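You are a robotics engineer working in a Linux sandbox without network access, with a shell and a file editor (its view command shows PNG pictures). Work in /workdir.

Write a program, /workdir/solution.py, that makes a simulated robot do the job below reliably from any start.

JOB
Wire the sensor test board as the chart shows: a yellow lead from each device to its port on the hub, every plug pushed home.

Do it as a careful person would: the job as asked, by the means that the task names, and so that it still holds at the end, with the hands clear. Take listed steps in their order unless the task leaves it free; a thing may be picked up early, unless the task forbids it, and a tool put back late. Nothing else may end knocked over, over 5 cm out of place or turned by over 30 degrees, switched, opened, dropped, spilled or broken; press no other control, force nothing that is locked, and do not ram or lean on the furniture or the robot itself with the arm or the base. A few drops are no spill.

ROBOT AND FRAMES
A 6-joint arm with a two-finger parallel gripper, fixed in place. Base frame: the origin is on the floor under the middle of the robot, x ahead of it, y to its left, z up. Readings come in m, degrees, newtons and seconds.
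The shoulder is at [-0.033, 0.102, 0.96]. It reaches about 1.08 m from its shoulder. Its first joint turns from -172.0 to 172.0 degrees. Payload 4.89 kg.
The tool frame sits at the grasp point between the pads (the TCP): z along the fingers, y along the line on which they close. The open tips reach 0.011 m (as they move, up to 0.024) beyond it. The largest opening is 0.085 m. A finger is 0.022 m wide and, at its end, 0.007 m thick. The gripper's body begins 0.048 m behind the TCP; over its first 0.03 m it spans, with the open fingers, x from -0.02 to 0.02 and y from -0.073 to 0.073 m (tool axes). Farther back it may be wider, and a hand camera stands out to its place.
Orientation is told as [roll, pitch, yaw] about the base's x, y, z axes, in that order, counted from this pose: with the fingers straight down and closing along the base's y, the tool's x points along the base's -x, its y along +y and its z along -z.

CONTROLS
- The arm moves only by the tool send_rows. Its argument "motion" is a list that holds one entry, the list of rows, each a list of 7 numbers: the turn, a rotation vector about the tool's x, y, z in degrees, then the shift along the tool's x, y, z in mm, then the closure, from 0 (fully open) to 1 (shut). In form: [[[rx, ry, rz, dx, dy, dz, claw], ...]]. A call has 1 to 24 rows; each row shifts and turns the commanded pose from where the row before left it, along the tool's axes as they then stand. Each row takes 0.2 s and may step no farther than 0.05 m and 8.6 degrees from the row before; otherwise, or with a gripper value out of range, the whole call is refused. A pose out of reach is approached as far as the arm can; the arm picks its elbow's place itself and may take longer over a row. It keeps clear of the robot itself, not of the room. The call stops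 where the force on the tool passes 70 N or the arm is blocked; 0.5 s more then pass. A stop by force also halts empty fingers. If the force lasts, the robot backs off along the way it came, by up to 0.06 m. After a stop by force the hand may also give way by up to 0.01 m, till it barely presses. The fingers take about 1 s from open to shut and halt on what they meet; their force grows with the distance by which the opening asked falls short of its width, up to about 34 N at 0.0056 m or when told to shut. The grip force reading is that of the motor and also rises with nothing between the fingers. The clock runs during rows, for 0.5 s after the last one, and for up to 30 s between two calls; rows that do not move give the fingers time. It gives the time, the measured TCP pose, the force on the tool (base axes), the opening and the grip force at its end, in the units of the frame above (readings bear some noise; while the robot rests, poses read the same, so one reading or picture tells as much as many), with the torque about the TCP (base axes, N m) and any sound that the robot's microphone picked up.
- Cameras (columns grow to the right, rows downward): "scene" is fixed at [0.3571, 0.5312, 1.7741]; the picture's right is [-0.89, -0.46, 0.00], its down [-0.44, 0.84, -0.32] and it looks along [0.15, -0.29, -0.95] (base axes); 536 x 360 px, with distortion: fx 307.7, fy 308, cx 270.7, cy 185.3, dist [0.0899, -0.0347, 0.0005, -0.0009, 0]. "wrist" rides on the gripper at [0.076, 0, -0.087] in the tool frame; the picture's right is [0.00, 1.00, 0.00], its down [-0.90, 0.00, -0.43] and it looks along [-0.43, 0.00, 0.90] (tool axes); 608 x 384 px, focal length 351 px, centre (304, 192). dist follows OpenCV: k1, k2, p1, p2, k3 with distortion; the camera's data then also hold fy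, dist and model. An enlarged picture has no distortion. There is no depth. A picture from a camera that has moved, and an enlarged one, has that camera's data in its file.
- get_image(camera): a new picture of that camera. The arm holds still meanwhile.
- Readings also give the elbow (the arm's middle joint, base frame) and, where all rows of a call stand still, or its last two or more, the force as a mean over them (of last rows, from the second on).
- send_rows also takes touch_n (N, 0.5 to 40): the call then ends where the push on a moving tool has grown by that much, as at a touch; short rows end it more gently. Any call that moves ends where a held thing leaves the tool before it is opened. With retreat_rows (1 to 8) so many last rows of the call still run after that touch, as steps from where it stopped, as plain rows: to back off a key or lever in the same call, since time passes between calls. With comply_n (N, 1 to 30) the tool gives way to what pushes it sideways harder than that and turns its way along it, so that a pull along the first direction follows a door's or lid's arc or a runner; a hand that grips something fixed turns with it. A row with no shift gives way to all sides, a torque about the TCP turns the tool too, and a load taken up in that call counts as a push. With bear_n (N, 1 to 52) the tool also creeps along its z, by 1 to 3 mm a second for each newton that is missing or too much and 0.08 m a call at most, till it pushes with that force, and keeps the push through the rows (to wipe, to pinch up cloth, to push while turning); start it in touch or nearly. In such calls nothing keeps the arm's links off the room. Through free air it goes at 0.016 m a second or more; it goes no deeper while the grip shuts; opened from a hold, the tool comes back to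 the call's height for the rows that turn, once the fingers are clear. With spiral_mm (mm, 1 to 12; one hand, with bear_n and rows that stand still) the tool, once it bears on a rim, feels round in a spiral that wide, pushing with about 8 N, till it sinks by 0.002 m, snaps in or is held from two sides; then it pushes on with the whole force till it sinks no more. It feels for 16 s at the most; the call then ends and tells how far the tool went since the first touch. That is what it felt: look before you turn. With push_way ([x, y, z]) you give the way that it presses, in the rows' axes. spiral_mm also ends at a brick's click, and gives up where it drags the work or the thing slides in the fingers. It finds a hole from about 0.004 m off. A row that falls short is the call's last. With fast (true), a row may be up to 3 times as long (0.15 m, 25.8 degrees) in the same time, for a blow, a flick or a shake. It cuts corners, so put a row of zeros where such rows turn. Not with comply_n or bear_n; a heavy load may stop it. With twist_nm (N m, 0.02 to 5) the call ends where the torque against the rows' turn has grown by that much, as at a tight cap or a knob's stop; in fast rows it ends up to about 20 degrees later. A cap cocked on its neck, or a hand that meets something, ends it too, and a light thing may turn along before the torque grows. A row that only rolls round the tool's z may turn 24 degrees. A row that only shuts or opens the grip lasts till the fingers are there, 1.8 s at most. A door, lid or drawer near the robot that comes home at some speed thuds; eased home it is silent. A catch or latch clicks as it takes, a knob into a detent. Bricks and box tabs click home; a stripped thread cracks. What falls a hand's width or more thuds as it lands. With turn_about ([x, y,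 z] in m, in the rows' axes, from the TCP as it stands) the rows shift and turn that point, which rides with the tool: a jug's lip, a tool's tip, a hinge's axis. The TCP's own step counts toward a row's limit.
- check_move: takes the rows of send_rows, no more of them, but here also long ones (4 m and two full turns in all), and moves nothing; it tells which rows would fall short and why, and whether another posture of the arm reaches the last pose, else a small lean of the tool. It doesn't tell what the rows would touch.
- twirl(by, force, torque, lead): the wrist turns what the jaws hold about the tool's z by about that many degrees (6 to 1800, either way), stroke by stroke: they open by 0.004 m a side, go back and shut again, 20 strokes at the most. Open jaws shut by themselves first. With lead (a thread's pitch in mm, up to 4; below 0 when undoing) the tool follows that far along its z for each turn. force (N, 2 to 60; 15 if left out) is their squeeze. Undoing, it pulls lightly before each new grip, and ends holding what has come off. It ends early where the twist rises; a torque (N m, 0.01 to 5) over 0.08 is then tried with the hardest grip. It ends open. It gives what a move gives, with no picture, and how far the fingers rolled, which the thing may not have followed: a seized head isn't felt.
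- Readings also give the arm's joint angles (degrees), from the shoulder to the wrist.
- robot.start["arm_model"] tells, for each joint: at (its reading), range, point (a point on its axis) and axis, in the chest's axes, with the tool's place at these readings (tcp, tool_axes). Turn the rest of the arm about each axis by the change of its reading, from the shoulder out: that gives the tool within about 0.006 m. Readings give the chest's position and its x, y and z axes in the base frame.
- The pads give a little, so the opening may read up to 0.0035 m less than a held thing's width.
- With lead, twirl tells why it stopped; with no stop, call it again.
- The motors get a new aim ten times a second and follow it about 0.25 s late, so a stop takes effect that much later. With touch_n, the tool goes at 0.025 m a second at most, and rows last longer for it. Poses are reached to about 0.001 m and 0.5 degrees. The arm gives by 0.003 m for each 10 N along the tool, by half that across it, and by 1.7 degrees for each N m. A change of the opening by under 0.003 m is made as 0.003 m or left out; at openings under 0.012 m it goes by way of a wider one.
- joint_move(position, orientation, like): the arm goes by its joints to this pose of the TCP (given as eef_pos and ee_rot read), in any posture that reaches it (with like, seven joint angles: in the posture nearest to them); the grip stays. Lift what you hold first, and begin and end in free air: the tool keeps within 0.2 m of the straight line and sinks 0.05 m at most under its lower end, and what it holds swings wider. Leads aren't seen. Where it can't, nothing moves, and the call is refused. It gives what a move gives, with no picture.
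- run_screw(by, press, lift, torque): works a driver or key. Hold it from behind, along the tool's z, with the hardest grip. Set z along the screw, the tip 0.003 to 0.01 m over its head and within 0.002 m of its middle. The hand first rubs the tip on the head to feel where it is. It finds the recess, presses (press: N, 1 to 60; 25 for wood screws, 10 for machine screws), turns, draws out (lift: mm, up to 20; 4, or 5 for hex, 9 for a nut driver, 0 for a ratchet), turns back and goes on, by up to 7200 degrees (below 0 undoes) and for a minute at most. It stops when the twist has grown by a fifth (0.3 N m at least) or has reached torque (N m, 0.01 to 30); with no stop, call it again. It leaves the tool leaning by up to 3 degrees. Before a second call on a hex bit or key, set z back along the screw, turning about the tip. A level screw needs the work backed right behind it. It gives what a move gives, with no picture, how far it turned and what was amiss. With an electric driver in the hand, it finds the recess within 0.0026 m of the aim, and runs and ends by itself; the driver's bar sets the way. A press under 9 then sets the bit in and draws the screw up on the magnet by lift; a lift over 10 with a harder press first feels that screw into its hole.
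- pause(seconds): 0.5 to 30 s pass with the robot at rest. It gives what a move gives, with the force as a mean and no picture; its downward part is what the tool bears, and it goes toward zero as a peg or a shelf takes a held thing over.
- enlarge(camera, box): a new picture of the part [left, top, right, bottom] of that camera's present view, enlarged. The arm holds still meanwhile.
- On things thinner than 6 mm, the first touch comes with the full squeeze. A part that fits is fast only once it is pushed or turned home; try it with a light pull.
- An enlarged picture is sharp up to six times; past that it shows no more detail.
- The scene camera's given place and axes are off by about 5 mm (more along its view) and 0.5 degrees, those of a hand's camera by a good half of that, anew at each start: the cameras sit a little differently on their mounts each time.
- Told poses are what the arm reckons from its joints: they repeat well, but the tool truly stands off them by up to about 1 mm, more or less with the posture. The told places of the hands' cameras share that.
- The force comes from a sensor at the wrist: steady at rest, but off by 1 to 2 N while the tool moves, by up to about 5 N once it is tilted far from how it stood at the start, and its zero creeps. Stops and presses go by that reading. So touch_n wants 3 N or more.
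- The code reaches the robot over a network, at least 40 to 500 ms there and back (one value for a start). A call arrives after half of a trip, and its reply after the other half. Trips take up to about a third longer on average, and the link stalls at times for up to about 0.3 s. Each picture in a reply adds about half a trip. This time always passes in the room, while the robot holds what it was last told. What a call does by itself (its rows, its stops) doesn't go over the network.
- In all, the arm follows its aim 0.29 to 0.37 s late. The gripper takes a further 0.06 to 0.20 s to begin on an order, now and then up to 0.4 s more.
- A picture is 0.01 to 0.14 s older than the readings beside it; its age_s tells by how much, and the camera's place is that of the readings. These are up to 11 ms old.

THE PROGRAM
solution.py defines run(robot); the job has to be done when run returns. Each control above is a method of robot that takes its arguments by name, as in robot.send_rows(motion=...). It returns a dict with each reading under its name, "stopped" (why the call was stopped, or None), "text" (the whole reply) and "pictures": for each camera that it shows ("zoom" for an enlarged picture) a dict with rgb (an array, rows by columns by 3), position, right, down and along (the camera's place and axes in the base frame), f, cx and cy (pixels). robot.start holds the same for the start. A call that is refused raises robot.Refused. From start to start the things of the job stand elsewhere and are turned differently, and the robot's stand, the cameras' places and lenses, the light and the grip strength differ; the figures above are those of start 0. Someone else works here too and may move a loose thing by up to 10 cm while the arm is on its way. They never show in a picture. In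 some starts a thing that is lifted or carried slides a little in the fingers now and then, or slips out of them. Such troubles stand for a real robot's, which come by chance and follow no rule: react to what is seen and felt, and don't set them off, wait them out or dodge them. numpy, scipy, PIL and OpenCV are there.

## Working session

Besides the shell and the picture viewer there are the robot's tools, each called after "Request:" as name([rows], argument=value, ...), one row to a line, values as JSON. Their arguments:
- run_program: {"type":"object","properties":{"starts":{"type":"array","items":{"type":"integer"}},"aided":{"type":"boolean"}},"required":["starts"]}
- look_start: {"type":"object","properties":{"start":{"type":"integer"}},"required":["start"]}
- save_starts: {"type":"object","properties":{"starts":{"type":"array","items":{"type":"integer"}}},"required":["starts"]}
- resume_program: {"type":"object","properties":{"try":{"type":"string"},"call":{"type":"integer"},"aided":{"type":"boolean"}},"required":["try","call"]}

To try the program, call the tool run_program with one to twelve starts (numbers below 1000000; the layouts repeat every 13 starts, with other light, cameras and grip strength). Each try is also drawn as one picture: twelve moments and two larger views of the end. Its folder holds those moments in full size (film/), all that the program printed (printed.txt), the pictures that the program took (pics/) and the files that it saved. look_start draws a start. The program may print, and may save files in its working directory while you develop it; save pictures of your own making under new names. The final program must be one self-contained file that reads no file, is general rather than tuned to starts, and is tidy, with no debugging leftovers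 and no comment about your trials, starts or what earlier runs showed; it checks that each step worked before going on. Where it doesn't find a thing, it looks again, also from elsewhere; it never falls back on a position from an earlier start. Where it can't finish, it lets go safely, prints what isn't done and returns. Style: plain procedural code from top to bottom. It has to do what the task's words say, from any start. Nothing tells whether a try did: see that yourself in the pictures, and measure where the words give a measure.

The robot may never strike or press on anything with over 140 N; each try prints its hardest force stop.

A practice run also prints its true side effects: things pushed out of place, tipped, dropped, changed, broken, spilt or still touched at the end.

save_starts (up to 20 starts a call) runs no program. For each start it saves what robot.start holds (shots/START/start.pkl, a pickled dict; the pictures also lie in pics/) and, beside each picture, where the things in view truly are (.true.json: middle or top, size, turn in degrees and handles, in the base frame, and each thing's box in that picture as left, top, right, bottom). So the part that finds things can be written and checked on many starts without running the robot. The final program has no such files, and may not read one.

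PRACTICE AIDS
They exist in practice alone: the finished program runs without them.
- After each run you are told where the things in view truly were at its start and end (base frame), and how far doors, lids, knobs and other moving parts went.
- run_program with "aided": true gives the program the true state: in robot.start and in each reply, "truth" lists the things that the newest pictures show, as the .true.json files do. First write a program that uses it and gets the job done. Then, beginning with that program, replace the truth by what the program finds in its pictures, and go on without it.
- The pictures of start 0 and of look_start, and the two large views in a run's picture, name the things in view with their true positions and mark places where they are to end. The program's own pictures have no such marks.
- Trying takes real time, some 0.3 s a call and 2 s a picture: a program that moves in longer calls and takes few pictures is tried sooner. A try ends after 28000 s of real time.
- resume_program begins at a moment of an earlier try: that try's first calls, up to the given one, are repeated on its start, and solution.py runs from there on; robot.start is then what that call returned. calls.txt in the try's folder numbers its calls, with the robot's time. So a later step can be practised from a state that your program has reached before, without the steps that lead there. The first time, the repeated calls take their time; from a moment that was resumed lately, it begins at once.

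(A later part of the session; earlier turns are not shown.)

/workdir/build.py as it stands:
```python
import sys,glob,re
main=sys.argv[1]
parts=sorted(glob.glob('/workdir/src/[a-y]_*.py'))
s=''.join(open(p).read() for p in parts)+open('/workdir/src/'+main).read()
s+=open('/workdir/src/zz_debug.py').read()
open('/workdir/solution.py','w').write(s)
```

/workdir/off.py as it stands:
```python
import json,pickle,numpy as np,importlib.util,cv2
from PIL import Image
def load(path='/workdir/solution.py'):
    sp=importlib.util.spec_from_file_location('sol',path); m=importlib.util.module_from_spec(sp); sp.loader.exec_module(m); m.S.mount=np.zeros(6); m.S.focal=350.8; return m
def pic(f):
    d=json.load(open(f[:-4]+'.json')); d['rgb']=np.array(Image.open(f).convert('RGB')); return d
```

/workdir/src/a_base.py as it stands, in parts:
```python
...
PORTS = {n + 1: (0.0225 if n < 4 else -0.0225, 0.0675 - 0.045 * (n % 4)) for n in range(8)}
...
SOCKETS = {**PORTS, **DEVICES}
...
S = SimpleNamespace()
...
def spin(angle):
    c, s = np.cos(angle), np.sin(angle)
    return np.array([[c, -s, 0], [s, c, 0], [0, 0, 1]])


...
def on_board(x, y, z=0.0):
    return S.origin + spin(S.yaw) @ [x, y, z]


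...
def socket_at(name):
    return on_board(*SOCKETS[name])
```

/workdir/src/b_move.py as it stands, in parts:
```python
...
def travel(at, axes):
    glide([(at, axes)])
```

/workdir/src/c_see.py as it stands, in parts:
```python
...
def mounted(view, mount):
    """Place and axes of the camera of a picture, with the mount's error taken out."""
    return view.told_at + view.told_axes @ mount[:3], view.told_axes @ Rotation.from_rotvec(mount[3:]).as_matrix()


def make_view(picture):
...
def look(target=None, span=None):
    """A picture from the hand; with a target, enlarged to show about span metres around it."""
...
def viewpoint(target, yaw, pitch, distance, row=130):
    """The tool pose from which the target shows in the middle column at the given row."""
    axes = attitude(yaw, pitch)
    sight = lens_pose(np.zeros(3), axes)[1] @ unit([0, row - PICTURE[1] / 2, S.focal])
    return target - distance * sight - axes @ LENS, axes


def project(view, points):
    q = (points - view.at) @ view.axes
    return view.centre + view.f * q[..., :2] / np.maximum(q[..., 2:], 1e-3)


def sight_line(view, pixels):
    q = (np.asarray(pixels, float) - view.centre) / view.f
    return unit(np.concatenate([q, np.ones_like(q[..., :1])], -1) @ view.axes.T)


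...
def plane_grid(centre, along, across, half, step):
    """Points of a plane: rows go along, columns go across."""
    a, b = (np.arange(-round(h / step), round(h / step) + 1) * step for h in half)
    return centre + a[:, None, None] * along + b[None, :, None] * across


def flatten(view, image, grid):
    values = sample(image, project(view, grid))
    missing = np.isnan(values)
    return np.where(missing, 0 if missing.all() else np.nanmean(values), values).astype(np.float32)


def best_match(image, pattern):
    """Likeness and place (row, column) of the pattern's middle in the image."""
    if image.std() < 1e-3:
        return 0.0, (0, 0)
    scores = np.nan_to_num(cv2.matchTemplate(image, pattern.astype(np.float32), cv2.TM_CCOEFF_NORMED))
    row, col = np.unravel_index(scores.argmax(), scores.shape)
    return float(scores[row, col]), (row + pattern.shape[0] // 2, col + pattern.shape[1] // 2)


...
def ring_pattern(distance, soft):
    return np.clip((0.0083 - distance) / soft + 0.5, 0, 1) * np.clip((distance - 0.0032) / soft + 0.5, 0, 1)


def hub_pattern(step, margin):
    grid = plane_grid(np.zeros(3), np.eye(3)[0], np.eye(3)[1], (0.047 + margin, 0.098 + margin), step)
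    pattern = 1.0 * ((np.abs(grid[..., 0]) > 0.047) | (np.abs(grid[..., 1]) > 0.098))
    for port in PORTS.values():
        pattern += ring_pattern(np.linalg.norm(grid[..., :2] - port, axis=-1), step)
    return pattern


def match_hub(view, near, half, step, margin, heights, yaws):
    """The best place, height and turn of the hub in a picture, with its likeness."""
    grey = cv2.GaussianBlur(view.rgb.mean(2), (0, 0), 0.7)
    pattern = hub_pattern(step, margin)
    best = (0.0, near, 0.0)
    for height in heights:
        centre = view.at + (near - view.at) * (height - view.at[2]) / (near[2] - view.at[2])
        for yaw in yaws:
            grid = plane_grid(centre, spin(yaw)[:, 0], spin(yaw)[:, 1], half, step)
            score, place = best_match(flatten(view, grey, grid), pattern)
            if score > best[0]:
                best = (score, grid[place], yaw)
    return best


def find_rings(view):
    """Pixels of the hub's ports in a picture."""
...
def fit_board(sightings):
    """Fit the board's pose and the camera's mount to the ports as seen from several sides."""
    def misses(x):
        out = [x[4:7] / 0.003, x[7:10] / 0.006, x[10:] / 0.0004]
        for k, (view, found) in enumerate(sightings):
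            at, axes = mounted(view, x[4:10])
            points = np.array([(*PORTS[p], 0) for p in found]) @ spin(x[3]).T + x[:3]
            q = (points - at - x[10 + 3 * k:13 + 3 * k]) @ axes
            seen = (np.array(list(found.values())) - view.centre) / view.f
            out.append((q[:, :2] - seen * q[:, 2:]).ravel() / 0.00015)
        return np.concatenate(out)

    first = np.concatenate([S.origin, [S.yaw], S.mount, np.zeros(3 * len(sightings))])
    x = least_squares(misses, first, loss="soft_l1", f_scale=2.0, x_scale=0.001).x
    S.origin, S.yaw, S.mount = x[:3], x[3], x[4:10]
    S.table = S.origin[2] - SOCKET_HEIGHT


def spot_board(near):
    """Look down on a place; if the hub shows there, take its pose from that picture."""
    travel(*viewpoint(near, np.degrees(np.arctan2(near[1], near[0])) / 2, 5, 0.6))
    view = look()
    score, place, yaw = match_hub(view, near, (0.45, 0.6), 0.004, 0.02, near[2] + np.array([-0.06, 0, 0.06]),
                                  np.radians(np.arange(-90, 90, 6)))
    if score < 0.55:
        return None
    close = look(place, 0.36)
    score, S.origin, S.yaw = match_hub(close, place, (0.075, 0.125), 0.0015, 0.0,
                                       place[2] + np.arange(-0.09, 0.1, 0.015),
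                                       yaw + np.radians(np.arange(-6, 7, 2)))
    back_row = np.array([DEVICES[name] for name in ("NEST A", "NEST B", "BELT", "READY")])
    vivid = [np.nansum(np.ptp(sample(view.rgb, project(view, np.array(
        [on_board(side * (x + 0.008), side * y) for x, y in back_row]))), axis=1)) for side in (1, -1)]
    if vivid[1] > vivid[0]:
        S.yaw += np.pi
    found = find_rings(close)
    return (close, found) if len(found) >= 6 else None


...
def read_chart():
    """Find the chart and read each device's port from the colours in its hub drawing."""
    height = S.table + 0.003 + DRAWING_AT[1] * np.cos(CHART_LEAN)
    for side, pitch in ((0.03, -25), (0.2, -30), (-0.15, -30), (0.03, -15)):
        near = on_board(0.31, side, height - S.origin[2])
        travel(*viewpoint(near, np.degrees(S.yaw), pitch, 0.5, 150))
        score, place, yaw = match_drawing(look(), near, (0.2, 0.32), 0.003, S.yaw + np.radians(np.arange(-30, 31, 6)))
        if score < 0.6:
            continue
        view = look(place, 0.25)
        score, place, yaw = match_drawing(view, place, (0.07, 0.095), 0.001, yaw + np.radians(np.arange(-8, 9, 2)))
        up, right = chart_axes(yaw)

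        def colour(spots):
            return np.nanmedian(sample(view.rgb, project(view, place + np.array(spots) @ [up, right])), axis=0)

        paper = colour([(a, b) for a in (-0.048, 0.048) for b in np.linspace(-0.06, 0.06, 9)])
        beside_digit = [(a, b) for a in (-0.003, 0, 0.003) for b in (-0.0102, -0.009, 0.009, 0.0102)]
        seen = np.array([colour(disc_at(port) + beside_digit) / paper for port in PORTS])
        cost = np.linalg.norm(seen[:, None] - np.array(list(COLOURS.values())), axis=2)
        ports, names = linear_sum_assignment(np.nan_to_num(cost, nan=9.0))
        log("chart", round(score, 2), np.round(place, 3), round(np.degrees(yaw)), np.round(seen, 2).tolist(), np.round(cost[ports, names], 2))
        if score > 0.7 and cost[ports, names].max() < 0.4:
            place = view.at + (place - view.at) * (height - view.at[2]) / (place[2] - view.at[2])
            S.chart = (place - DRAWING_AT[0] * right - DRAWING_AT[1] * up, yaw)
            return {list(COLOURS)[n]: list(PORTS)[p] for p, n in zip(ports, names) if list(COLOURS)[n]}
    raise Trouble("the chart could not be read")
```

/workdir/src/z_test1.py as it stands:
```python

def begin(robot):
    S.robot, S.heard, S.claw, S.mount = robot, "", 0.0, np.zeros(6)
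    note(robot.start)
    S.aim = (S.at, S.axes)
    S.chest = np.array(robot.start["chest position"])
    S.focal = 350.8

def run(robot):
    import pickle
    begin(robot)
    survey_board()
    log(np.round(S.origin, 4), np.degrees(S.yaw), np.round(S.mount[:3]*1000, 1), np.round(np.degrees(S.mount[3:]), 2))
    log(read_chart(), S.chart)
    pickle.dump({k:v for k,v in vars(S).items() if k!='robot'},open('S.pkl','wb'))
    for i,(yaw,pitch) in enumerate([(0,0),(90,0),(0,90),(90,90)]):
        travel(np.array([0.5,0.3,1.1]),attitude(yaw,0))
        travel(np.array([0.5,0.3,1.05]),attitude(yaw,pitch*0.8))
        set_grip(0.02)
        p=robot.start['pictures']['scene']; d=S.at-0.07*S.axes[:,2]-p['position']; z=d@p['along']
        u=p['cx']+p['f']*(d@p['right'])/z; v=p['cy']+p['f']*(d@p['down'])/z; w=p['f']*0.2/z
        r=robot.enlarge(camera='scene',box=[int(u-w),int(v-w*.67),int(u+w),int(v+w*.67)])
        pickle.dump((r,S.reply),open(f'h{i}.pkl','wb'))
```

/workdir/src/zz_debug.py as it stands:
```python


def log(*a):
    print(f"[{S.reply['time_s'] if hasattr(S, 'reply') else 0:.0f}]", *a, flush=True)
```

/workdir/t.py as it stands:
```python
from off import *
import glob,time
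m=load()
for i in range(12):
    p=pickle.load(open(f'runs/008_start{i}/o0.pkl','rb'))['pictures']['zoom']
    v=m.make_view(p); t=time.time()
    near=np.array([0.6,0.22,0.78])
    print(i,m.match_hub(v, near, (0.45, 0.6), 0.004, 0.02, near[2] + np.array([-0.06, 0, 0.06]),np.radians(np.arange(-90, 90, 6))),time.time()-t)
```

View /workdir/v/m.png

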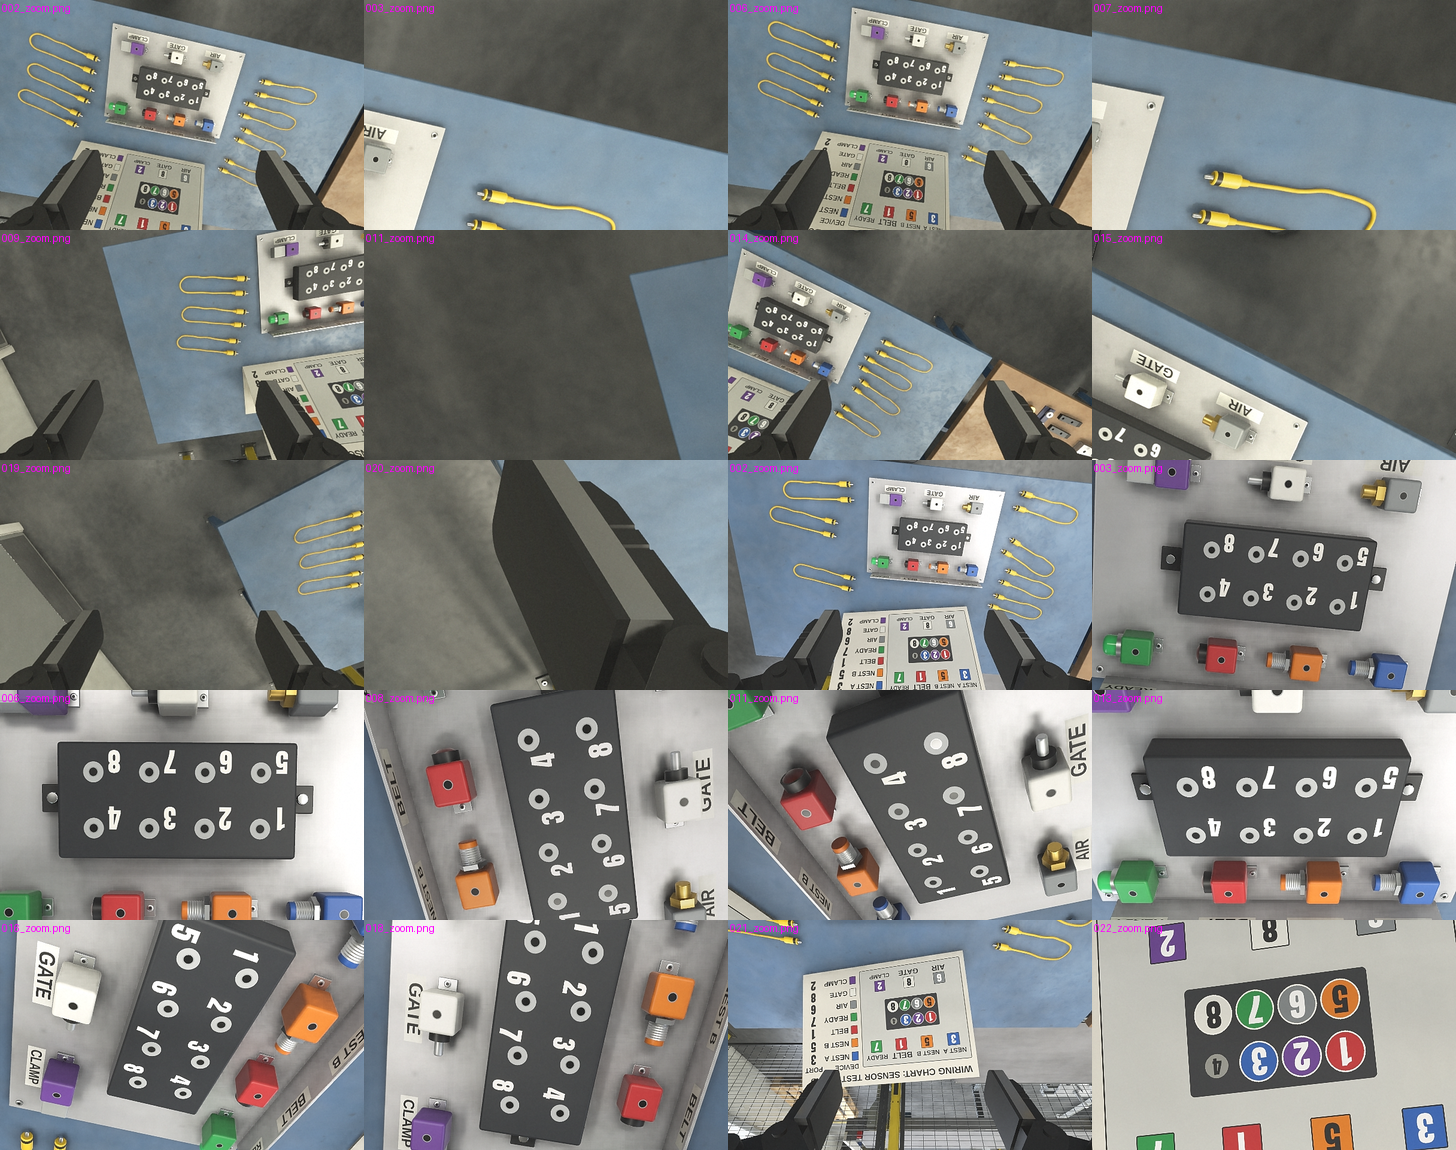

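```bash
cd /workdir; python3 - <<'E'
s=open('src/c_see.py').read()
s=s.replace('''        pattern += ring_pattern(np.linalg.norm(grid[..., :2] - port, axis=-1), step)
    return pattern
''','''        pattern += ring_pattern(np.linalg.norm(grid[..., :2] - port, axis=-1), step)
        pattern += 0.6 * np.all(np.abs(grid[..., :2] - port - [-0.008, 0.017]) < [0.009, 0.005], axis=-1)
    return pattern


def detail(image, step):
    """The picture without its broad shading."""
    return image - cv2.GaussianBlur(image, (0, 0), 0.012 / step, borderType=cv2.BORDER_REPLICATE)
''')
s=s.replace("pattern = hub_pattern(step, margin)\n","pattern = detail(cv2.GaussianBlur(hub_pattern(step, margin), (0, 0), 0.6), step)\n")
s=s.replace('''score, place = best_match(flatten(view, grey, grid), pattern)
            if score > best[0]:
                best = (score, grid[place], yaw)
    return best


def find_rings''','''score, place = best_match(detail(flatten(view, grey, grid), step), pattern)
            if score > best[0]:
                best = (score, grid[place], yaw)
    return best


def find_rings''')
s=s.replace("np.radians(np.arange(-90, 90, 6)))\n    if score < 0.55:","np.radians(np.arange(-180, 180, 5)))\n    if score < 0.45:")
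i=s.index("    back_row = np.array"); j=s.index("    found = find_rings(close)")
s=s[:i]+s[j:]
open('src/c_see.py','w').write(s)
E
python3 build.py z_test1.py; sed -i 's/np.arange(-90, 90, 6)/np.arange(-180,180,5)/' t.py; python3 t.py
cat > t2.py <<'E'
from off import *
import glob
m=load();S=m.S
S.origin=np.array([0.505,0.1604,0.778]);S.yaw=0
fs=sorted(glob.glob('runs/009_start8/pics/*zoom.png'))[1:8]
ss=[]
for f in fs:
    v=m.make_view(pic(f)); fo=m.find_rings(v); ss.append((v,fo)); m.fit_board(ss); print(len(fo),S.origin.round(4),np.degrees(S.yaw).round(2),(S.mount[:3]*1e3).round(1),np.degrees(S.mount[3:]).round(2))
for v,fo in ss:
    v.at,v.axes=m.mounted(v,S.mount)
    e=np.array([(m.project(v,m.socket_at(p))-q)/v.f*np.linalg.norm(v.at-S.origin) for p,q in fo.items()])*1e3
    print(e.mean(0).round(2),e.std(0).round(2))
E
python3 t2.py
```

```text
0 (1.0, array([0.24723188, 0.47184505, 0.84      ]), np.float64(-3.141592653589793)) 1.8492980003356934
1 (1.0, array([0.24063717, 0.59221018, 0.72      ]), np.float64(-3.141592653589793)) 1.2065787315368652
2 (1.0, array([0.18175686, 0.2659275 , 0.72      ]), np.float64(-1.8325957145940461)) 1.1946475505828857
3 (1.0, array([0.23526747, 0.63252821, 0.72      ]), np.float64(-3.0543261909900767)) 1.1361429691314697
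4 (1.0, array([0.23479782, 0.59230948, 0.72      ]), np.float64(-3.0543261909900767)) 1.1450226306915283
5 (1.0, array([0.22497543, 0.55297193, 0.72      ]), np.float64(-2.9670597283903604)) 1.0885870456695557
6 (1.0, array([0.224, 0.352, 0.78 ]), np.float64(-3.141592653589793)) 1.2205584049224854
7 (1.0, array([0.23394251, 0.64833444, 0.72      ]), np.float64(-3.0543261909900767)) 1.2085559368133545
8 (1.0, array([0.1787363 , 0.37871799, 0.72      ]), np.float64(-1.8325957145940461)) 1.220494031906128
9 (1.0, array([0.24479513, 0.28797787, 0.72      ]), np.float64(-3.141592653589793)) 1.1418824195861816
10 (1.0, array([0.23892085, 0.63670659, 0.72      ]), np.float64(-3.0543261909900767)) 1.1858158111572266
11 (1.0, array([0.18072585, 0.37399578, 0.72      ]), np.float64(-1.7453292519943295)) 1.1988375186920166
8 [0.5073 0.1663 0.763 ] 0.11 [ 0. -0. -0.] [-0.13 -0.08 -0.03]
8 [0.5213 0.1618 0.7721] 0.18 [ 1.1 16.2 -3.1] [-0.1  -0.64 -0.19]Traceback (most recent call last):
  File "/workdir/t2.py", line 8, in <module>
    v=m.make_view(pic(f)); fo=m.find_rings(v); ss.append((v,fo)); m.fit_board(ss); print(len(fo),S.origin.round(4),np.degrees(S.yaw).round(2),(S.mount[:3]*1e3).round(1),np.degrees(S.mount[3:]).round(2))
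                                                                  ~~~~~~~~~~~^^^^
  File "/workdir/solution.py", line 264, in fit_board
    x = least_squares(misses, first, loss="soft_l1", f_scale=2.0, x_scale=0.001).x
        ~~~~~~~~~~~~~^^^^^^^^^^^^^^^^^^^^^^^^^^^^^^^^^^^^^^^^^^^^^^^^^^^^^^^^^^^
    return func(*args, **kwargs)
    vector_fun = VectorFunction(
        fun_wrapped,
    ...<6 lines>...
        workers=workers
    )
    self._update_fun()
    ~~~~~~~~~~~~~~~~^^
    self.f = self.fun_wrapped(xp_copy(self.x))
             ~~~~~~~~~~~~~~~~^^^^^^^^^^^^^^^^^
    return np.atleast_1d(self.fun(x))
                         ~~~~~~~~^^^
    return self.f(x, *self.args, **self.kwargs)
           ~~~~~~^^^^^^^^^^^^^^^^^^^^^^^^^^^^^^
  File "/workdir/solution.py", line 257, in misses
    points = np.array([(*PORTS[p], 0) for p in found]) @ spin(x[3]).T + x[:3]
             ~~~~~~~~~~~~~~~~~~~~~~~~~~~~~~~~~~~~~~~~~~^~~~~~~~~~~~~~
ValueError: matmul: Input operand 1 has a mismatch in its core dimension 0, with gufunc signature (n?,k),(k,m?)->(n?,m?) (size 3 is different from 0)
```

```bash
cd /workdir; python3 - <<'E'
s=open('src/c_see.py').read()
s=s.replace('''    if image.std() < 1e-3:
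        return 0.0, (0, 0)
    scores = np.nan_to_num(cv2.matchTemplate(image, pattern.astype(np.float32), cv2.TM_CCOEFF_NORMED))
''','''    rows, cols = np.indices(image.shape)
    never_flat = (image + 4.0 * ((rows + cols) % 2)).astype(np.float32)
    scores = cv2.matchTemplate(never_flat, pattern.astype(np.float32), cv2.TM_CCOEFF_NORMED)
''')
open('src/c_see.py','w').write(s)
E
python3 build.py z_test1.py; python3 t.py
cat > t2.py <<'E'
from off import *
import glob
from scipy.optimize import least_squares
m=load();S=m.S
S.origin=np.array([0.505,0.1604,0.778]);S.yaw=0
fs=sorted(glob.glob('runs/009_start8/pics/*zoom.png'))[1:8]
ss=[]
for f in fs:
    v=m.make_view(pic(f)); fo=m.find_rings(v); ss.append((v,fo))
    P=np.array([v.at+(d:=m.sight_line(v,q))*(0.777-v.at[2])/d[2] for q in fo.values()]); print(v.f,v.centre,list(fo),((P-[m.socket_at(p) for p in fo])[:,:2]*1e3).round(1).tolist())
def res(x):
    out=[x[4:7]/0.01,x[7:10]/0.02]
    for v,fo in ss:
        at,ax=m.mounted(v,x[4:10])
        P=np.array([(*m.PORTS[p],0) for p in fo])*[1+x[10],1+x[11],1]@m.spin(x[3]).T+x[:3]
        q=(P-at)@ax; out.append((q[:,:2]-(np.array(list(fo.values()))-v.centre)/v.f/(1+x[12])*q[:,2:]).ravel()*1e3)
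    return np.concatenate(out)
r=least_squares(res,np.r_[S.origin,np.zeros(10)],x_scale=1e-3); print(r.x.round(4),r.fun.std())
E
python3 t2.py
```

```text
0 (0.6520302891731262, array([0.552, 0.208, 0.78 ]), np.float64(0.0)) 1.7230021953582764
1 (0.5309318900108337, array([0.704, 0.208, 0.78 ]), np.float64(0.0)) 1.478968620300293
2 (0.6261719465255737, array([0.604, 0.308, 0.78 ]), np.float64(0.0)) 1.309448003768921
3 (0.5730457305908203, array([0.42 , 0.188, 0.78 ]), np.float64(0.0)) 1.2542977333068848
4 (0.7308291792869568, array([0.508, 0.308, 0.78 ]), np.float64(0.0)) 1.303767442703247
5 (0.5686711668968201, array([0.604, 0.256, 0.78 ]), np.float64(0.0)) 1.2173023223876953
6 (0.7004302740097046, array([0.556, 0.204, 0.78 ]), np.float64(0.0)) 1.2389576435089111
7 (0.6944042444229126, array([0.5  , 0.308, 0.78 ]), np.float64(0.0)) 1.306969404220581
8 (0.6990998387336731, array([0.504, 0.164, 0.78 ]), np.float64(0.0)) 1.2343740463256836
9 (0.625408947467804, array([0.552, 0.264, 0.78 ]), np.float64(0.0)) 1.2552268505096436
10 (0.5897488594055176, array([0.608, 0.256, 0.78 ]), np.float64(0.0)) 1.3271143436431885
11 (0.6250313520431519, array([0.552, 0.208, 0.78 ]), np.float64(0.0)) 1.218787431716919
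996.5 [201.7 375.3] [1, 2, 3, 4, 5, 6, 7, 8] [[-2.2, 3.4], [-2.2, 4.4], [-2.0, 5.5], [-2.0, 6.6], [-1.1, 3.4], [-1.1, 4.4], [-0.9, 5.5], [-0.9, 6.4]]
658.2 [305.9 308.3] [1, 2, 3, 4, 5, 6, 7, 8] [[-0.1, 1.8], [-0.1, 2.9], [-0.1, 3.9], [0.1, 5.2], [1.0, 1.8], [1.0, 2.9], [1.2, 3.9], [1.2, 5.0]]
666.4 [304.  342.1] [1, 2, 3, 4, 5, 6, 7, 8] [[-3.8, -0.4], [-3.6, 0.9], [-3.6, 1.9], [-3.4, 3.0], [-2.7, -0.4], [-2.5, 0.9], [-2.5, 1.9], [-2.3, 3.0]]
663.5 [306.8 346.2] [1, 2, 3, 4, 5, 6, 7, 8] [[-3.1, 0.9], [-2.9, 2.1], [-2.7, 3.3], [-2.3, 4.6], [-2.1, 0.9], [-1.7, 2.1], [-1.5, 3.3], [-1.3, 4.4]]
666.4 [304. 344.] [1, 2, 3, 4, 5, 6, 7, 8] [[0.9, 2.3], [0.9, 3.3], [1.2, 4.3], [1.2, 5.6], [2.2, 2.1], [2.4, 3.1], [2.4, 4.1], [2.6, 5.2]]
676.8 [304.  308.7] [1, 2, 3, 4, 5, 6, 7, 8] [[3.6, -2.0], [3.8, -0.7], [3.8, 0.5], [4.0, 1.7], [4.6, -2.2], [4.8, -1.1], [5.0, 0.1], [5.2, 1.5]]
677.0 [299.2 307.8] [1, 2, 3, 4, 5, 6, 7, 8] [[3.1, -1.8], [3.3, -0.7], [3.3, 0.6], [3.5, 1.6], [4.2, -2.0], [4.4, -0.7], [4.6, 0.4], [4.6, 1.6]]
[ 0.5054  0.1604  0.7783  0.0034 -0.0018 -0.0025 -0.0025 -0.0069 -0.0049
 -0.0025 -0.0267 -0.0255  0.0033] 0.13893224763952422
```

```bash
cd /workdir; grep -ho '"size": [^]]*]' shots/*/pics/*.true.json | sort | uniq -c
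python3 - <<'E'
s=open('src/c_see.py').read()
s=s.replace("out = [x[4:7] / 0.003, x[7:10] / 0.006, x[10:] / 0.0004]","out = [x[4:7] / 0.003, x[7:10] / 0.006, (x[10:11] - 1) / 0.04, x[11:] / 0.0004]")
s=s.replace("@ spin(x[3]).T + x[:3]","@ spin(x[3]).T * x[10] + x[:3]")
s=s.replace("x[10 + 3 * k:13 + 3 * k]","x[11 + 3 * k:14 + 3 * k]")
s=s.replace("S.mount, np.zeros(3 * len","S.mount, [S.scale], np.zeros(3 * len")
s=s.replace("S.origin, S.yaw, S.mount = x[:3], x[3], x[4:10]","S.origin, S.yaw, S.mount, S.scale = x[:3], x[3], x[4:10], x[10]")
s=s.replace("np.round(seen, 2).tolist(), ","")
open('src/c_see.py','w').write(s)
s=open('src/a_base.py').read()
s=s.replace("return on_board(*SOCKETS[name])","return on_board(*np.array(SOCKETS[name]) * S.scale)")
open('src/a_base.py','w').write(s)
s=open('src/z_test1.py').read()
s=s.replace("S.focal = 350.8","S.focal = 350.8; S.scale = 1.0")
s=s.replace("log(np.round(S.origin, 4),","log(S.scale,np.round(S.origin, 4),")
s=s.replace("    for i,(yaw,pitch) in enumerate([(0,0),(90,0),(0,90),(90,90)]):","""    for yaw,pitch in ((0,22),(80,0),(-80,0)):
        travel(*viewpoint(S.origin,yaw,pitch,0.42,115)); look(S.origin,0.5)
    for i,(yaw,pitch) in enumerate([(0,0),(90,0),(0,90),(90,90)] if abs(robot.start['eef_pos'][0]-0.3855)<0.002 else []):""")
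s=s.replace("box=[int(u-w),int(v-w*.67),int(u+w),int(v+w*.67)]","box=[max(0,int(u-w)),max(0,int(v-w*.67)),int(u+w),int(v+w*.67)]")
s=s.replace("[0.5,0.3,1.1]","[0.55,0.35,1.0]").replace("[0.5,0.3,1.05]","[0.55,0.35,0.95]")
open('src/z_test1.py','w').write(s)
E
sed -i 's/m.S.focal=350.8;/m.S.focal=350.8; m.S.scale=1.0;/' off.py
cat > t.py <<'E'
from off import *
m=load()
for i in (1,3,5):
    p=pickle.load(open(f'runs/008_start{i}/o0.pkl','rb'))['pictures']['zoom']
    v=m.make_view(p)
    near=np.array([0.6,0.22,0.78])
    g=m.plane_grid(near,np.eye(3)[0],np.eye(3)[1],(0.45,0.6),0.004)
    im=m.detail(m.flatten(v,cv2.GaussianBlur(v.rgb.mean(2),(0,0),.7),g),0.004)
    pat=m.detail(cv2.GaussianBlur(m.hub_pattern(0.004,0.02),(0,0),.6),0.004)
    print(m.best_match(im,pat))
E
python3 t.py
python3 - <<'E'
s=open('/workdir/src/c_see.py').read()
s=s.replace('''def detail(image, step):
    """The picture without its broad shading."""
    return image - cv2.GaussianBlur(image, (0, 0), 0.012 / step, borderType=cv2.BORDER_REPLICATE)
''','''def detail(image, step):
    """The picture without its broad shading."""
    return image - cv2.GaussianBlur(image, (0, 0), 0.008 / step, borderType=cv2.BORDER_REPLICATE)
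''')
s=s.replace("(0.45, 0.6), 0.004, 0.02, near[2] + np.array([-0.06, 0, 0.06])","(0.36, 0.5), 0.004, 0.008, near[2] + np.arange(-0.06, 0.07, 0.03)")
open('/workdir/src/c_see.py','w').write(s)
E
python3 build.py z_test1.py
cat > t.py <<'E'
from off import *
m=load()
for i in range(12):
    p=pickle.load(open(f'runs/008_start{i}/o0.pkl','rb'))['pictures']['zoom']
    v=m.make_view(p)
    near=np.array([0.6,0.22,0.78])
    print(i,m.match_hub(v, near, (0.36, 0.5), 0.004, 0.008, near[2] + np.arange(-0.06, 0.07, 0.03),np.radians(np.arange(-180,180,5))))
E
python3 t.py
```

```text
    260 "size": [0.014, 0.014, 0.048]
(0.5309318900108337, (np.int64(138), np.int64(147)))
(0.5730457305908203, (np.int64(67), np.int64(142)))
(0.5686711668968201, (np.int64(113), np.int64(159)))
0 (0.656653881072998, array([0.552, 0.208, 0.78 ]), np.float64(0.0))
1 (0.511387825012207, array([0.704, 0.208, 0.78 ]), np.float64(0.0))
2 (0.5802249312400818, array([0.604, 0.308, 0.78 ]), np.float64(0.0))
3 (0.5788275003433228, array([0.42 , 0.136, 0.78 ]), np.float64(-3.141592653589793))
4 (0.6994056701660156, array([0.508, 0.308, 0.78 ]), np.float64(0.0))
5 (0.5361519455909729, array([0.42 , 0.176, 0.78 ]), np.float64(0.0))
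6 (0.6823492050170898, array([0.556, 0.204, 0.78 ]), np.float64(0.0))
7 (0.6676747798919678, array([0.50036256, 0.31203323, 0.75      ]), np.float64(0.0))
8 (0.6684075593948364, array([0.504, 0.164, 0.78 ]), np.float64(0.0))
9 (0.6093965172767639, array([0.552, 0.264, 0.78 ]), np.float64(0.0))
10 (0.5409027338027954, array([0.608, 0.256, 0.78 ]), np.float64(0.0))
11 (0.6326981782913208, array([0.55630046, 0.20798341, 0.75      ]), np.float64(0.0))
```

```bash
cd /workdir; python3 - <<'E'
s=open('/workdir/src/c_see.py').read()
s=s.replace('''def hub_pattern(step, margin):
    grid = plane_grid(np.zeros(3), np.eye(3)[0], np.eye(3)[1], (0.047 + margin, 0.098 + margin), step)
    pattern = 1.0 * ((np.abs(grid[..., 0]) > 0.047) | (np.abs(grid[..., 1]) > 0.098))
''','''def hub_pattern(step):
    """The hub's top: a light ring and a digit for each port."""
    grid = plane_grid(np.zeros(3), np.eye(3)[0], np.eye(3)[1], (0.039, 0.087), step)
    pattern = np.zeros(grid.shape[:2])
''')
i=s.index('def detail(');j=s.index('def match_hub')
s=s[:i]+s[j:]
s=s.replace("detail(cv2.GaussianBlur(hub_pattern(step, margin), (0, 0), 0.6), step)","cv2.GaussianBlur(hub_pattern(step), (0, 0), 0.6)")
s=s.replace("detail(flatten(view, grey, grid), step)","flatten(view, grey, grid)")
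s=s.replace("step, margin, heights","step, heights").replace("0.004, 0.008, near","0.004, near").replace("0.0015, 0.0,","0.0015,")
open('/workdir/src/c_see.py','w').write(s)
E
python3 build.py z_test1.py; sed -i 's/0.004, 0.008/0.004/' t.py; python3 t.py; sed -i 's/-180,180,5/40,140,5/' t.py; python3 t.py | cut -c1-12
```

```text
0 (0.8491765260696411, array([0.552, 0.208, 0.78 ]), np.float64(0.0))
1 (0.827433705329895, array([0.72031858, 0.20810509, 0.75      ]), np.float64(0.0))
2 (0.756040632724762, array([0.604, 0.308, 0.78 ]), np.float64(0.0))
3 (0.8591018915176392, array([0.6603278 , 0.20809967, 0.75      ]), np.float64(0.0))
4 (0.7944484353065491, array([0.51234225, 0.31608851, 0.75      ]), np.float64(0.0))
5 (0.8035048246383667, array([0.61637853, 0.25997233, 0.75      ]), np.float64(0.0))
6 (0.8419710397720337, array([0.556, 0.204, 0.78 ]), np.float64(0.0))
7 (0.7939082980155945, array([0.50036256, 0.31203323, 0.75      ]), np.float64(0.0))
8 (0.778275728225708, array([0.504, 0.164, 0.78 ]), np.float64(0.0))
9 (0.8142074942588806, array([0.552, 0.264, 0.78 ]), np.float64(0.0))
10 (0.7962377667427063, array([0.62033641, 0.26002216, 0.75      ]), np.float64(0.0))
11 (0.854295551776886, array([0.55630046, 0.20798341, 0.75      ]), np.float64(0.0))
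0 (0.4040434
1 (0.3762984
2 (0.3990831
3 (0.3635246
4 (0.3729133
5 (0.3627464
6 (0.3713608
7 (0.4008321
8 (0.4147800
9 (0.3949725
10 (0.385424
11 (0.396295
```

```bash
cd /workdir; sed -i 's/if score < 0.45:/if score < 0.55:/' src/c_see.py; python3 build.py z_test1.py
```

```text
(no output)
```

Request:
run_program(starts=[0,1,3,4,6], aided=true)

```text
start 0: the program ran to its end; ended at 40 s after 24 calls; force stops 0; side effects: none; picture: runs/010_start0/film.png
truly, at the start (base frame, m): yellow lead middle [0.498, 0.583, 0.743]; yellow plug middle [0.48, 0.483, 0.747], turned 8.0 degrees; yellow plug middle [0.52, 0.483, 0.747], turned 172.0 degrees; yellow lead middle [0.587, 0.556, 0.743]; yellow plug middle [0.556, 0.459, 0.747], turned 0.0 degrees; yellow plug middle [0.596, 0.454, 0.747], turned 165.0 degrees; yellow lead middle [0.689, 0.566, 0.743]; yellow plug middle [0.644, 0.475, 0.747], turned -9.0 degrees; yellow plug middle [0.682, 0.465, 0.747], turned 156.0 degrees; yellow lead middle [0.813, 0.547, 0.743]; yellow plug middle [0.767, 0.456, 0.747], turned -9.0 degrees; yellow plug middle [0.805, 0.446, 0.747], turned 155.0 degrees; yellow lead middle [0.517, -0.128, 0.743]; yellow plug middle [0.517, -0.026, 0.747], turned -3.0 degrees; yellow plug middle [0.556, -0.033, 0.747], turned 155.0 degrees; yellow lead middle [0.604, -0.138, 0.743]
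truly, at the end (base frame, m): yellow lead middle [0.498, 0.583, 0.743]; yellow plug middle [0.48, 0.483, 0.747], turned 8.0 degrees; yellow plug middle [0.52, 0.483, 0.747], turned 172.0 degrees; yellow lead middle [0.587, 0.556, 0.743]; yellow plug middle [0.556, 0.459, 0.747], turned 0.0 degrees; yellow plug middle [0.596, 0.454, 0.747], turned 165.0 degrees; yellow lead middle [0.689, 0.566, 0.743]; yellow plug middle [0.644, 0.475, 0.747], turned -9.0 degrees; yellow plug middle [0.682, 0.465, 0.747], turned 156.0 degrees; yellow lead middle [0.813, 0.547, 0.743]; yellow plug middle [0.767, 0.456, 0.747], turned -9.0 degrees; yellow plug middle [0.805, 0.446, 0.747], turned 155.0 degrees; yellow lead middle [0.517, -0.128, 0.743]; yellow plug middle [0.517, -0.026, 0.747], turned -3.0 degrees; yellow plug middle [0.556, -0.033, 0.747], turned 155.0 degrees; yellow lead middle [0.604, -0.138, 0.743]
[23] 0.9789849947423424 [0.5538 0.2098 0.7781] -0.04248535897705231 [1.3 0.5 5.4] [ 0.06 -0.04 -0.19]
[27] chart 0.8 [0.863 0.239 0.863] 0 [0.11 0.09 0.08 0.12 0.06 0.1  0.09 0.01]
[27] {'BELT': 1, 'CLAMP': 2, 'NEST A': 3, 'NEST B': 5, 'AIR': 6, 'READY': 7, 'GATE': 8} (array([0.79356023, 0.37758361, 0.74409405]), np.float64(-0.0007415093980412927))

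start 1: the program ran to its end; ended at 34 s after 24 calls; force stops 0; side effects: none; picture: runs/010_start1/film.png
truly, at the start (base frame, m): yellow lead middle [0.573, 0.546, 0.743]; yellow plug middle [0.592, 0.446, 0.747], turned 29.0 degrees; yellow plug middle [0.629, 0.461, 0.747], turned -167.0 degrees; yellow lead middle [0.684, 0.577, 0.743]; yellow plug middle [0.709, 0.479, 0.747], turned 32.0 degrees; yellow plug middle [0.745, 0.496, 0.747], turned -163.0 degrees; yellow lead middle [0.915, 0.49, 0.743]; yellow plug middle [0.914, 0.388, 0.747], turned 17.0 degrees; yellow plug middle [0.953, 0.396, 0.747], turned -178.0 degrees; yellow lead middle [0.812, 0.545, 0.743]; yellow plug middle [0.786, 0.447, 0.747], turned 3.0 degrees; yellow plug middle [0.826, 0.444, 0.747], turned 167.0 degrees; yellow lead middle [0.575, -0.136, 0.743]; yellow plug middle [0.606, -0.039, 0.747], turned -20.0 degrees; yellow plug middle [0.641, -0.058, 0.747], turned 138.0 degrees; yellow lead middle [0.78, -0.168, 0.745]
truly, at the end (base frame, m): yellow lead middle [0.573, 0.546, 0.743]; yellow plug middle [0.592, 0.446, 0.747], turned 29.0 degrees; yellow plug middle [0.629, 0.461, 0.747], turned -167.0 degrees; yellow lead middle [0.684, 0.577, 0.743]; yellow plug middle [0.709, 0.479, 0.747], turned 32.0 degrees; yellow plug middle [0.745, 0.496, 0.747], turned -163.0 degrees; yellow lead middle [0.915, 0.49, 0.743]; yellow plug middle [0.914, 0.388, 0.747], turned 17.0 degrees; yellow plug middle [0.953, 0.396, 0.747], turned -178.0 degrees; yellow lead middle [0.812, 0.545, 0.743]; yellow plug middle [0.786, 0.447, 0.747], turned 3.0 degrees; yellow plug middle [0.826, 0.444, 0.747], turned 167.0 degrees; yellow lead middle [0.575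, -0.136, 0.743]; yellow plug middle [0.606, -0.039, 0.747], turned -20.0 degrees; yellow plug middle [0.641, -0.058, 0.747], turned 138.0 degrees; yellow lead middle [0.78, -0.168, 0.745]
[20] 0.9783871462761687 [0.7045 0.2089 0.7782] 0.06712206966227115 [-0.7 -0.1  2.6] [ 0.13 -0.06  0.05]
[23] chart 0.84 [0.993 0.2   0.857] 0 [0.12 0.08 0.1  0.14 0.11 0.03 0.08 0.01]
[23] {'BELT': 1, 'CLAMP': 2, 'NEST A': 3, 'NEST B': 5, 'AIR': 6, 'READY': 7, 'GATE': 8} (array([0.91754337, 0.33913892, 0.74415745]), np.float64(0.0011715011163596298))

start 3: the program ran to its end; ended at 33 s after 24 calls; force stops 0; side effects: none; picture: runs/010_start3/film.png
truly, at the start (base frame, m): yellow lead middle [0.513, 0.546, 0.743]; yellow plug middle [0.545, 0.45, 0.747], turned 36.0 degrees; yellow plug middle [0.58, 0.469, 0.747], turned -160.0 degrees; yellow lead middle [0.653, 0.593, 0.743]; yellow plug middle [0.657, 0.491, 0.747], turned 20.0 degrees; yellow plug middle [0.696, 0.5, 0.747], turned -176.0 degrees; yellow lead middle [0.76, 0.541, 0.743]; yellow plug middle [0.743, 0.44, 0.747], turned 8.0 degrees; yellow plug middle [0.783, 0.441, 0.747], turned 173.0 degrees; yellow lead middle [0.877, 0.563, 0.743]; yellow plug middle [0.88, 0.461, 0.747], turned 20.0 degrees; yellow plug middle [0.919, 0.47, 0.747], turned -176.0 degrees; yellow lead middle [0.649, -0.154, 0.743]; yellow plug middle [0.624, -0.055, 0.747], turned 12.0 degrees; yellow plug middle [0.664, -0.053, 0.747], turned 169.0 degrees; yellow lead middle [0.709, -0.16, 0.743]
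truly, at the end (base frame, m): yellow lead middle [0.513, 0.546, 0.743]; yellow plug middle [0.545, 0.45, 0.747], turned 36.0 degrees; yellow plug middle [0.58, 0.469, 0.747], turned -160.0 degrees; yellow lead middle [0.653, 0.593, 0.743]; yellow plug middle [0.657, 0.491, 0.747], turned 20.0 degrees; yellow plug middle [0.696, 0.5, 0.747], turned -176.0 degrees; yellow lead middle [0.76, 0.541, 0.743]; yellow plug middle [0.743, 0.44, 0.747], turned 8.0 degrees; yellow lead middle [0.877, 0.563, 0.743]; yellow plug middle [0.88, 0.461, 0.747], turned 20.0 degrees; yellow plug middle [0.919, 0.47, 0.747], turned -176.0 degrees; yellow lead middle [0.649, -0.154, 0.743]; yellow plug middle [0.624, -0.055, 0.747], turned 12.0 degrees; yellow plug middle [0.664, -0.053, 0.747], turned 169.0 degrees; yellow lead middle [0.709, -0.16, 0.743]; yellow plug middle [0.701, -0.058, 0.747], turned 2.0 degrees
[19] 0.978176941261468 [0.6548 0.2095 0.7779] 0.02210831988607303 [ 1.   2.7 -1.3] [-0.18  0.01  0.02]
[22] chart 0.81 [0.936 0.168 0.859] -2 [0.11 0.07 0.07 0.14 0.11 0.03 0.07 0.07]
[22] {'BELT': 1, 'CLAMP': 2, 'NEST A': 3, 'NEST B': 5, 'AIR': 6, 'READY': 7, 'GATE': 8} (array([0.86803575, 0.30978377, 0.74393049]), np.float64(-0.03452072206579048))

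start 4: the program ran to its end; ended at 67 s after 40 calls; force stops 0; side effects: none; picture: runs/010_start4/film.png
truly, at the start (base frame, m): yellow lead middle [0.362, 0.682, 0.743]; yellow plug middle [0.39, 0.585, 0.747], turned 34.0 degrees; yellow plug middle [0.426, 0.603, 0.747], turned -162.0 degrees; yellow lead middle [0.508, 0.677, 0.743]; yellow plug middle [0.506, 0.575, 0.747], turned 17.0 degrees; yellow plug middle [0.545, 0.582, 0.747], turned -179.0 degrees; yellow lead middle [0.653, 0.686, 0.743]; yellow plug middle [0.601, 0.598, 0.747], turned -14.0 degrees; yellow plug middle [0.638, 0.585, 0.747], turned 149.0 degrees; yellow lead middle [0.718, 0.692, 0.743]; yellow plug middle [0.7, 0.592, 0.747], turned 9.0 degrees; yellow plug middle [0.74, 0.593, 0.747], turned 174.0 degrees; yellow lead middle [0.43, -0.062, 0.743]; yellow plug middle [0.435, 0.04, 0.747], turned -6.0 degrees; yellow plug middle [0.474, 0.03, 0.747], turned 152.0 degrees; yellow lead middle [0.601, -0.052, 0.743]
truly, at the end (base frame, m): yellow lead middle [0.362, 0.682, 0.743]; yellow plug middle [0.39, 0.585, 0.747], turned 34.0 degrees; yellow plug middle [0.426, 0.603, 0.747], turned -162.0 degrees; yellow lead middle [0.508, 0.677, 0.743]; yellow plug middle [0.506, 0.575, 0.747], turned 17.0 degrees; yellow plug middle [0.545, 0.582, 0.747], turned -179.0 degrees; yellow lead middle [0.653, 0.686, 0.743]; yellow plug middle [0.601, 0.598, 0.747], turned -14.0 degrees; yellow plug middle [0.638, 0.585, 0.747], turned 149.0 degrees; yellow lead middle [0.718, 0.692, 0.743]; yellow plug middle [0.7, 0.592, 0.747], turned 9.0 degrees; yellow plug middle [0.74, 0.593, 0.747], turned 174.0 degrees; yellow lead middle [0.43, -0.062, 0.743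]; yellow plug middle [0.435, 0.04, 0.747], turned -6.0 degrees; yellow plug middle [0.474, 0.03, 0.747], turned 152.0 degrees; yellow lead middle [0.601, -0.052, 0.743]
[22] 0.9768676427587896 [0.5043 0.3092 0.7786] 0.013823420642371164 [-0.6 -1.5 -2.1] [ 0.23 -0.06 -0.1 ]
[25] chart 0.8 [0.849 0.311 0.857] -10 [0.11 0.08 0.08 0.14 0.11 0.01 0.07 0.03]
[25] {'BELT': 1, 'CLAMP': 2, 'NEST A': 3, 'NEST B': 5, 'AIR': 6, 'READY': 7, 'GATE': 8} (array([0.79862806, 0.46084733, 0.74463632]), np.float64(-0.17429166099533544))

start 6: the program ran to its end; ended at 34 s after 24 calls; force stops 0; side effects: none; picture: runs/010_start6/film.png
truly, at the start (base frame, m): yellow lead middle [0.512, 0.56, 0.743]; yellow plug middle [0.464, 0.47, 0.747], turned -9.0 degrees; yellow plug middle [0.502, 0.459, 0.747], turned 151.0 degrees; yellow lead middle [0.59, 0.62, 0.744]; yellow plug middle [0.553, 0.517, 0.747], turned 162.0 degrees; yellow plug middle [0.59, 0.527, 0.747], turned -179.0 degrees; yellow lead middle [0.643, 0.613, 0.744]; yellow plug middle [0.646, 0.513, 0.747], turned 14.0 degrees; yellow plug middle [0.683, 0.518, 0.747], turned 15.0 degrees; yellow lead middle [0.773, 0.571, 0.743]; yellow plug middle [0.729, 0.48, 0.747], turned -8.0 degrees; yellow plug middle [0.767, 0.47, 0.747], turned 157.0 degrees; yellow lead middle [0.527, -0.163, 0.743]; yellow plug middle [0.516, -0.061, 0.747], turned 3.0 degrees; yellow plug middle [0.556, -0.065, 0.747], turned 161.0 degrees; yellow lead middle [0.637, -0.132, 0.743]
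truly, at the end (base frame, m): yellow lead middle [0.512, 0.56, 0.743]; yellow plug middle [0.464, 0.47, 0.747], turned -9.0 degrees; yellow plug middle [0.502, 0.459, 0.747], turned 151.0 degrees; yellow lead middle [0.59, 0.62, 0.744]; yellow plug middle [0.553, 0.517, 0.747], turned 162.0 degrees; yellow plug middle [0.59, 0.527, 0.747], turned -179.0 degrees; yellow lead middle [0.643, 0.613, 0.744]; yellow plug middle [0.646, 0.513, 0.747], turned 14.0 degrees; yellow plug middle [0.683, 0.518, 0.747], turned 15.0 degrees; yellow lead middle [0.773, 0.571, 0.743]; yellow plug middle [0.729, 0.48, 0.747], turned -8.0 degrees; yellow plug middle [0.767, 0.47, 0.747], turned 157.0 degrees; yellow lead middle [0.527, -0.163, 0.743]; yellow plug middle [0.516, -0.061, 0.747], turned 3.0 degrees; yellow plug middle [0.556, -0.065, 0.747], turned 161.0 degrees; yellow lead middle [0.637, -0.132, 0.743]
[20] 0.9802584168049717 [0.556  0.209  0.7784] 0.01328551789404577 [ 1.8 -1.3  4.7] [0.07 0.1  0.22]
[23] chart 0.81 [0.844 0.245 0.858] 6 [0.11 0.07 0.08 0.13 0.1  0.01 0.06 0.01]
[23] {'BELT': 1, 'CLAMP': 2, 'NEST A': 3, 'NEST B': 5, 'AIR': 6, 'READY': 7, 'GATE': 8} (array([0.7556088 , 0.37604493, 0.74438325]), np.float64(0.1049516311497435))
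```

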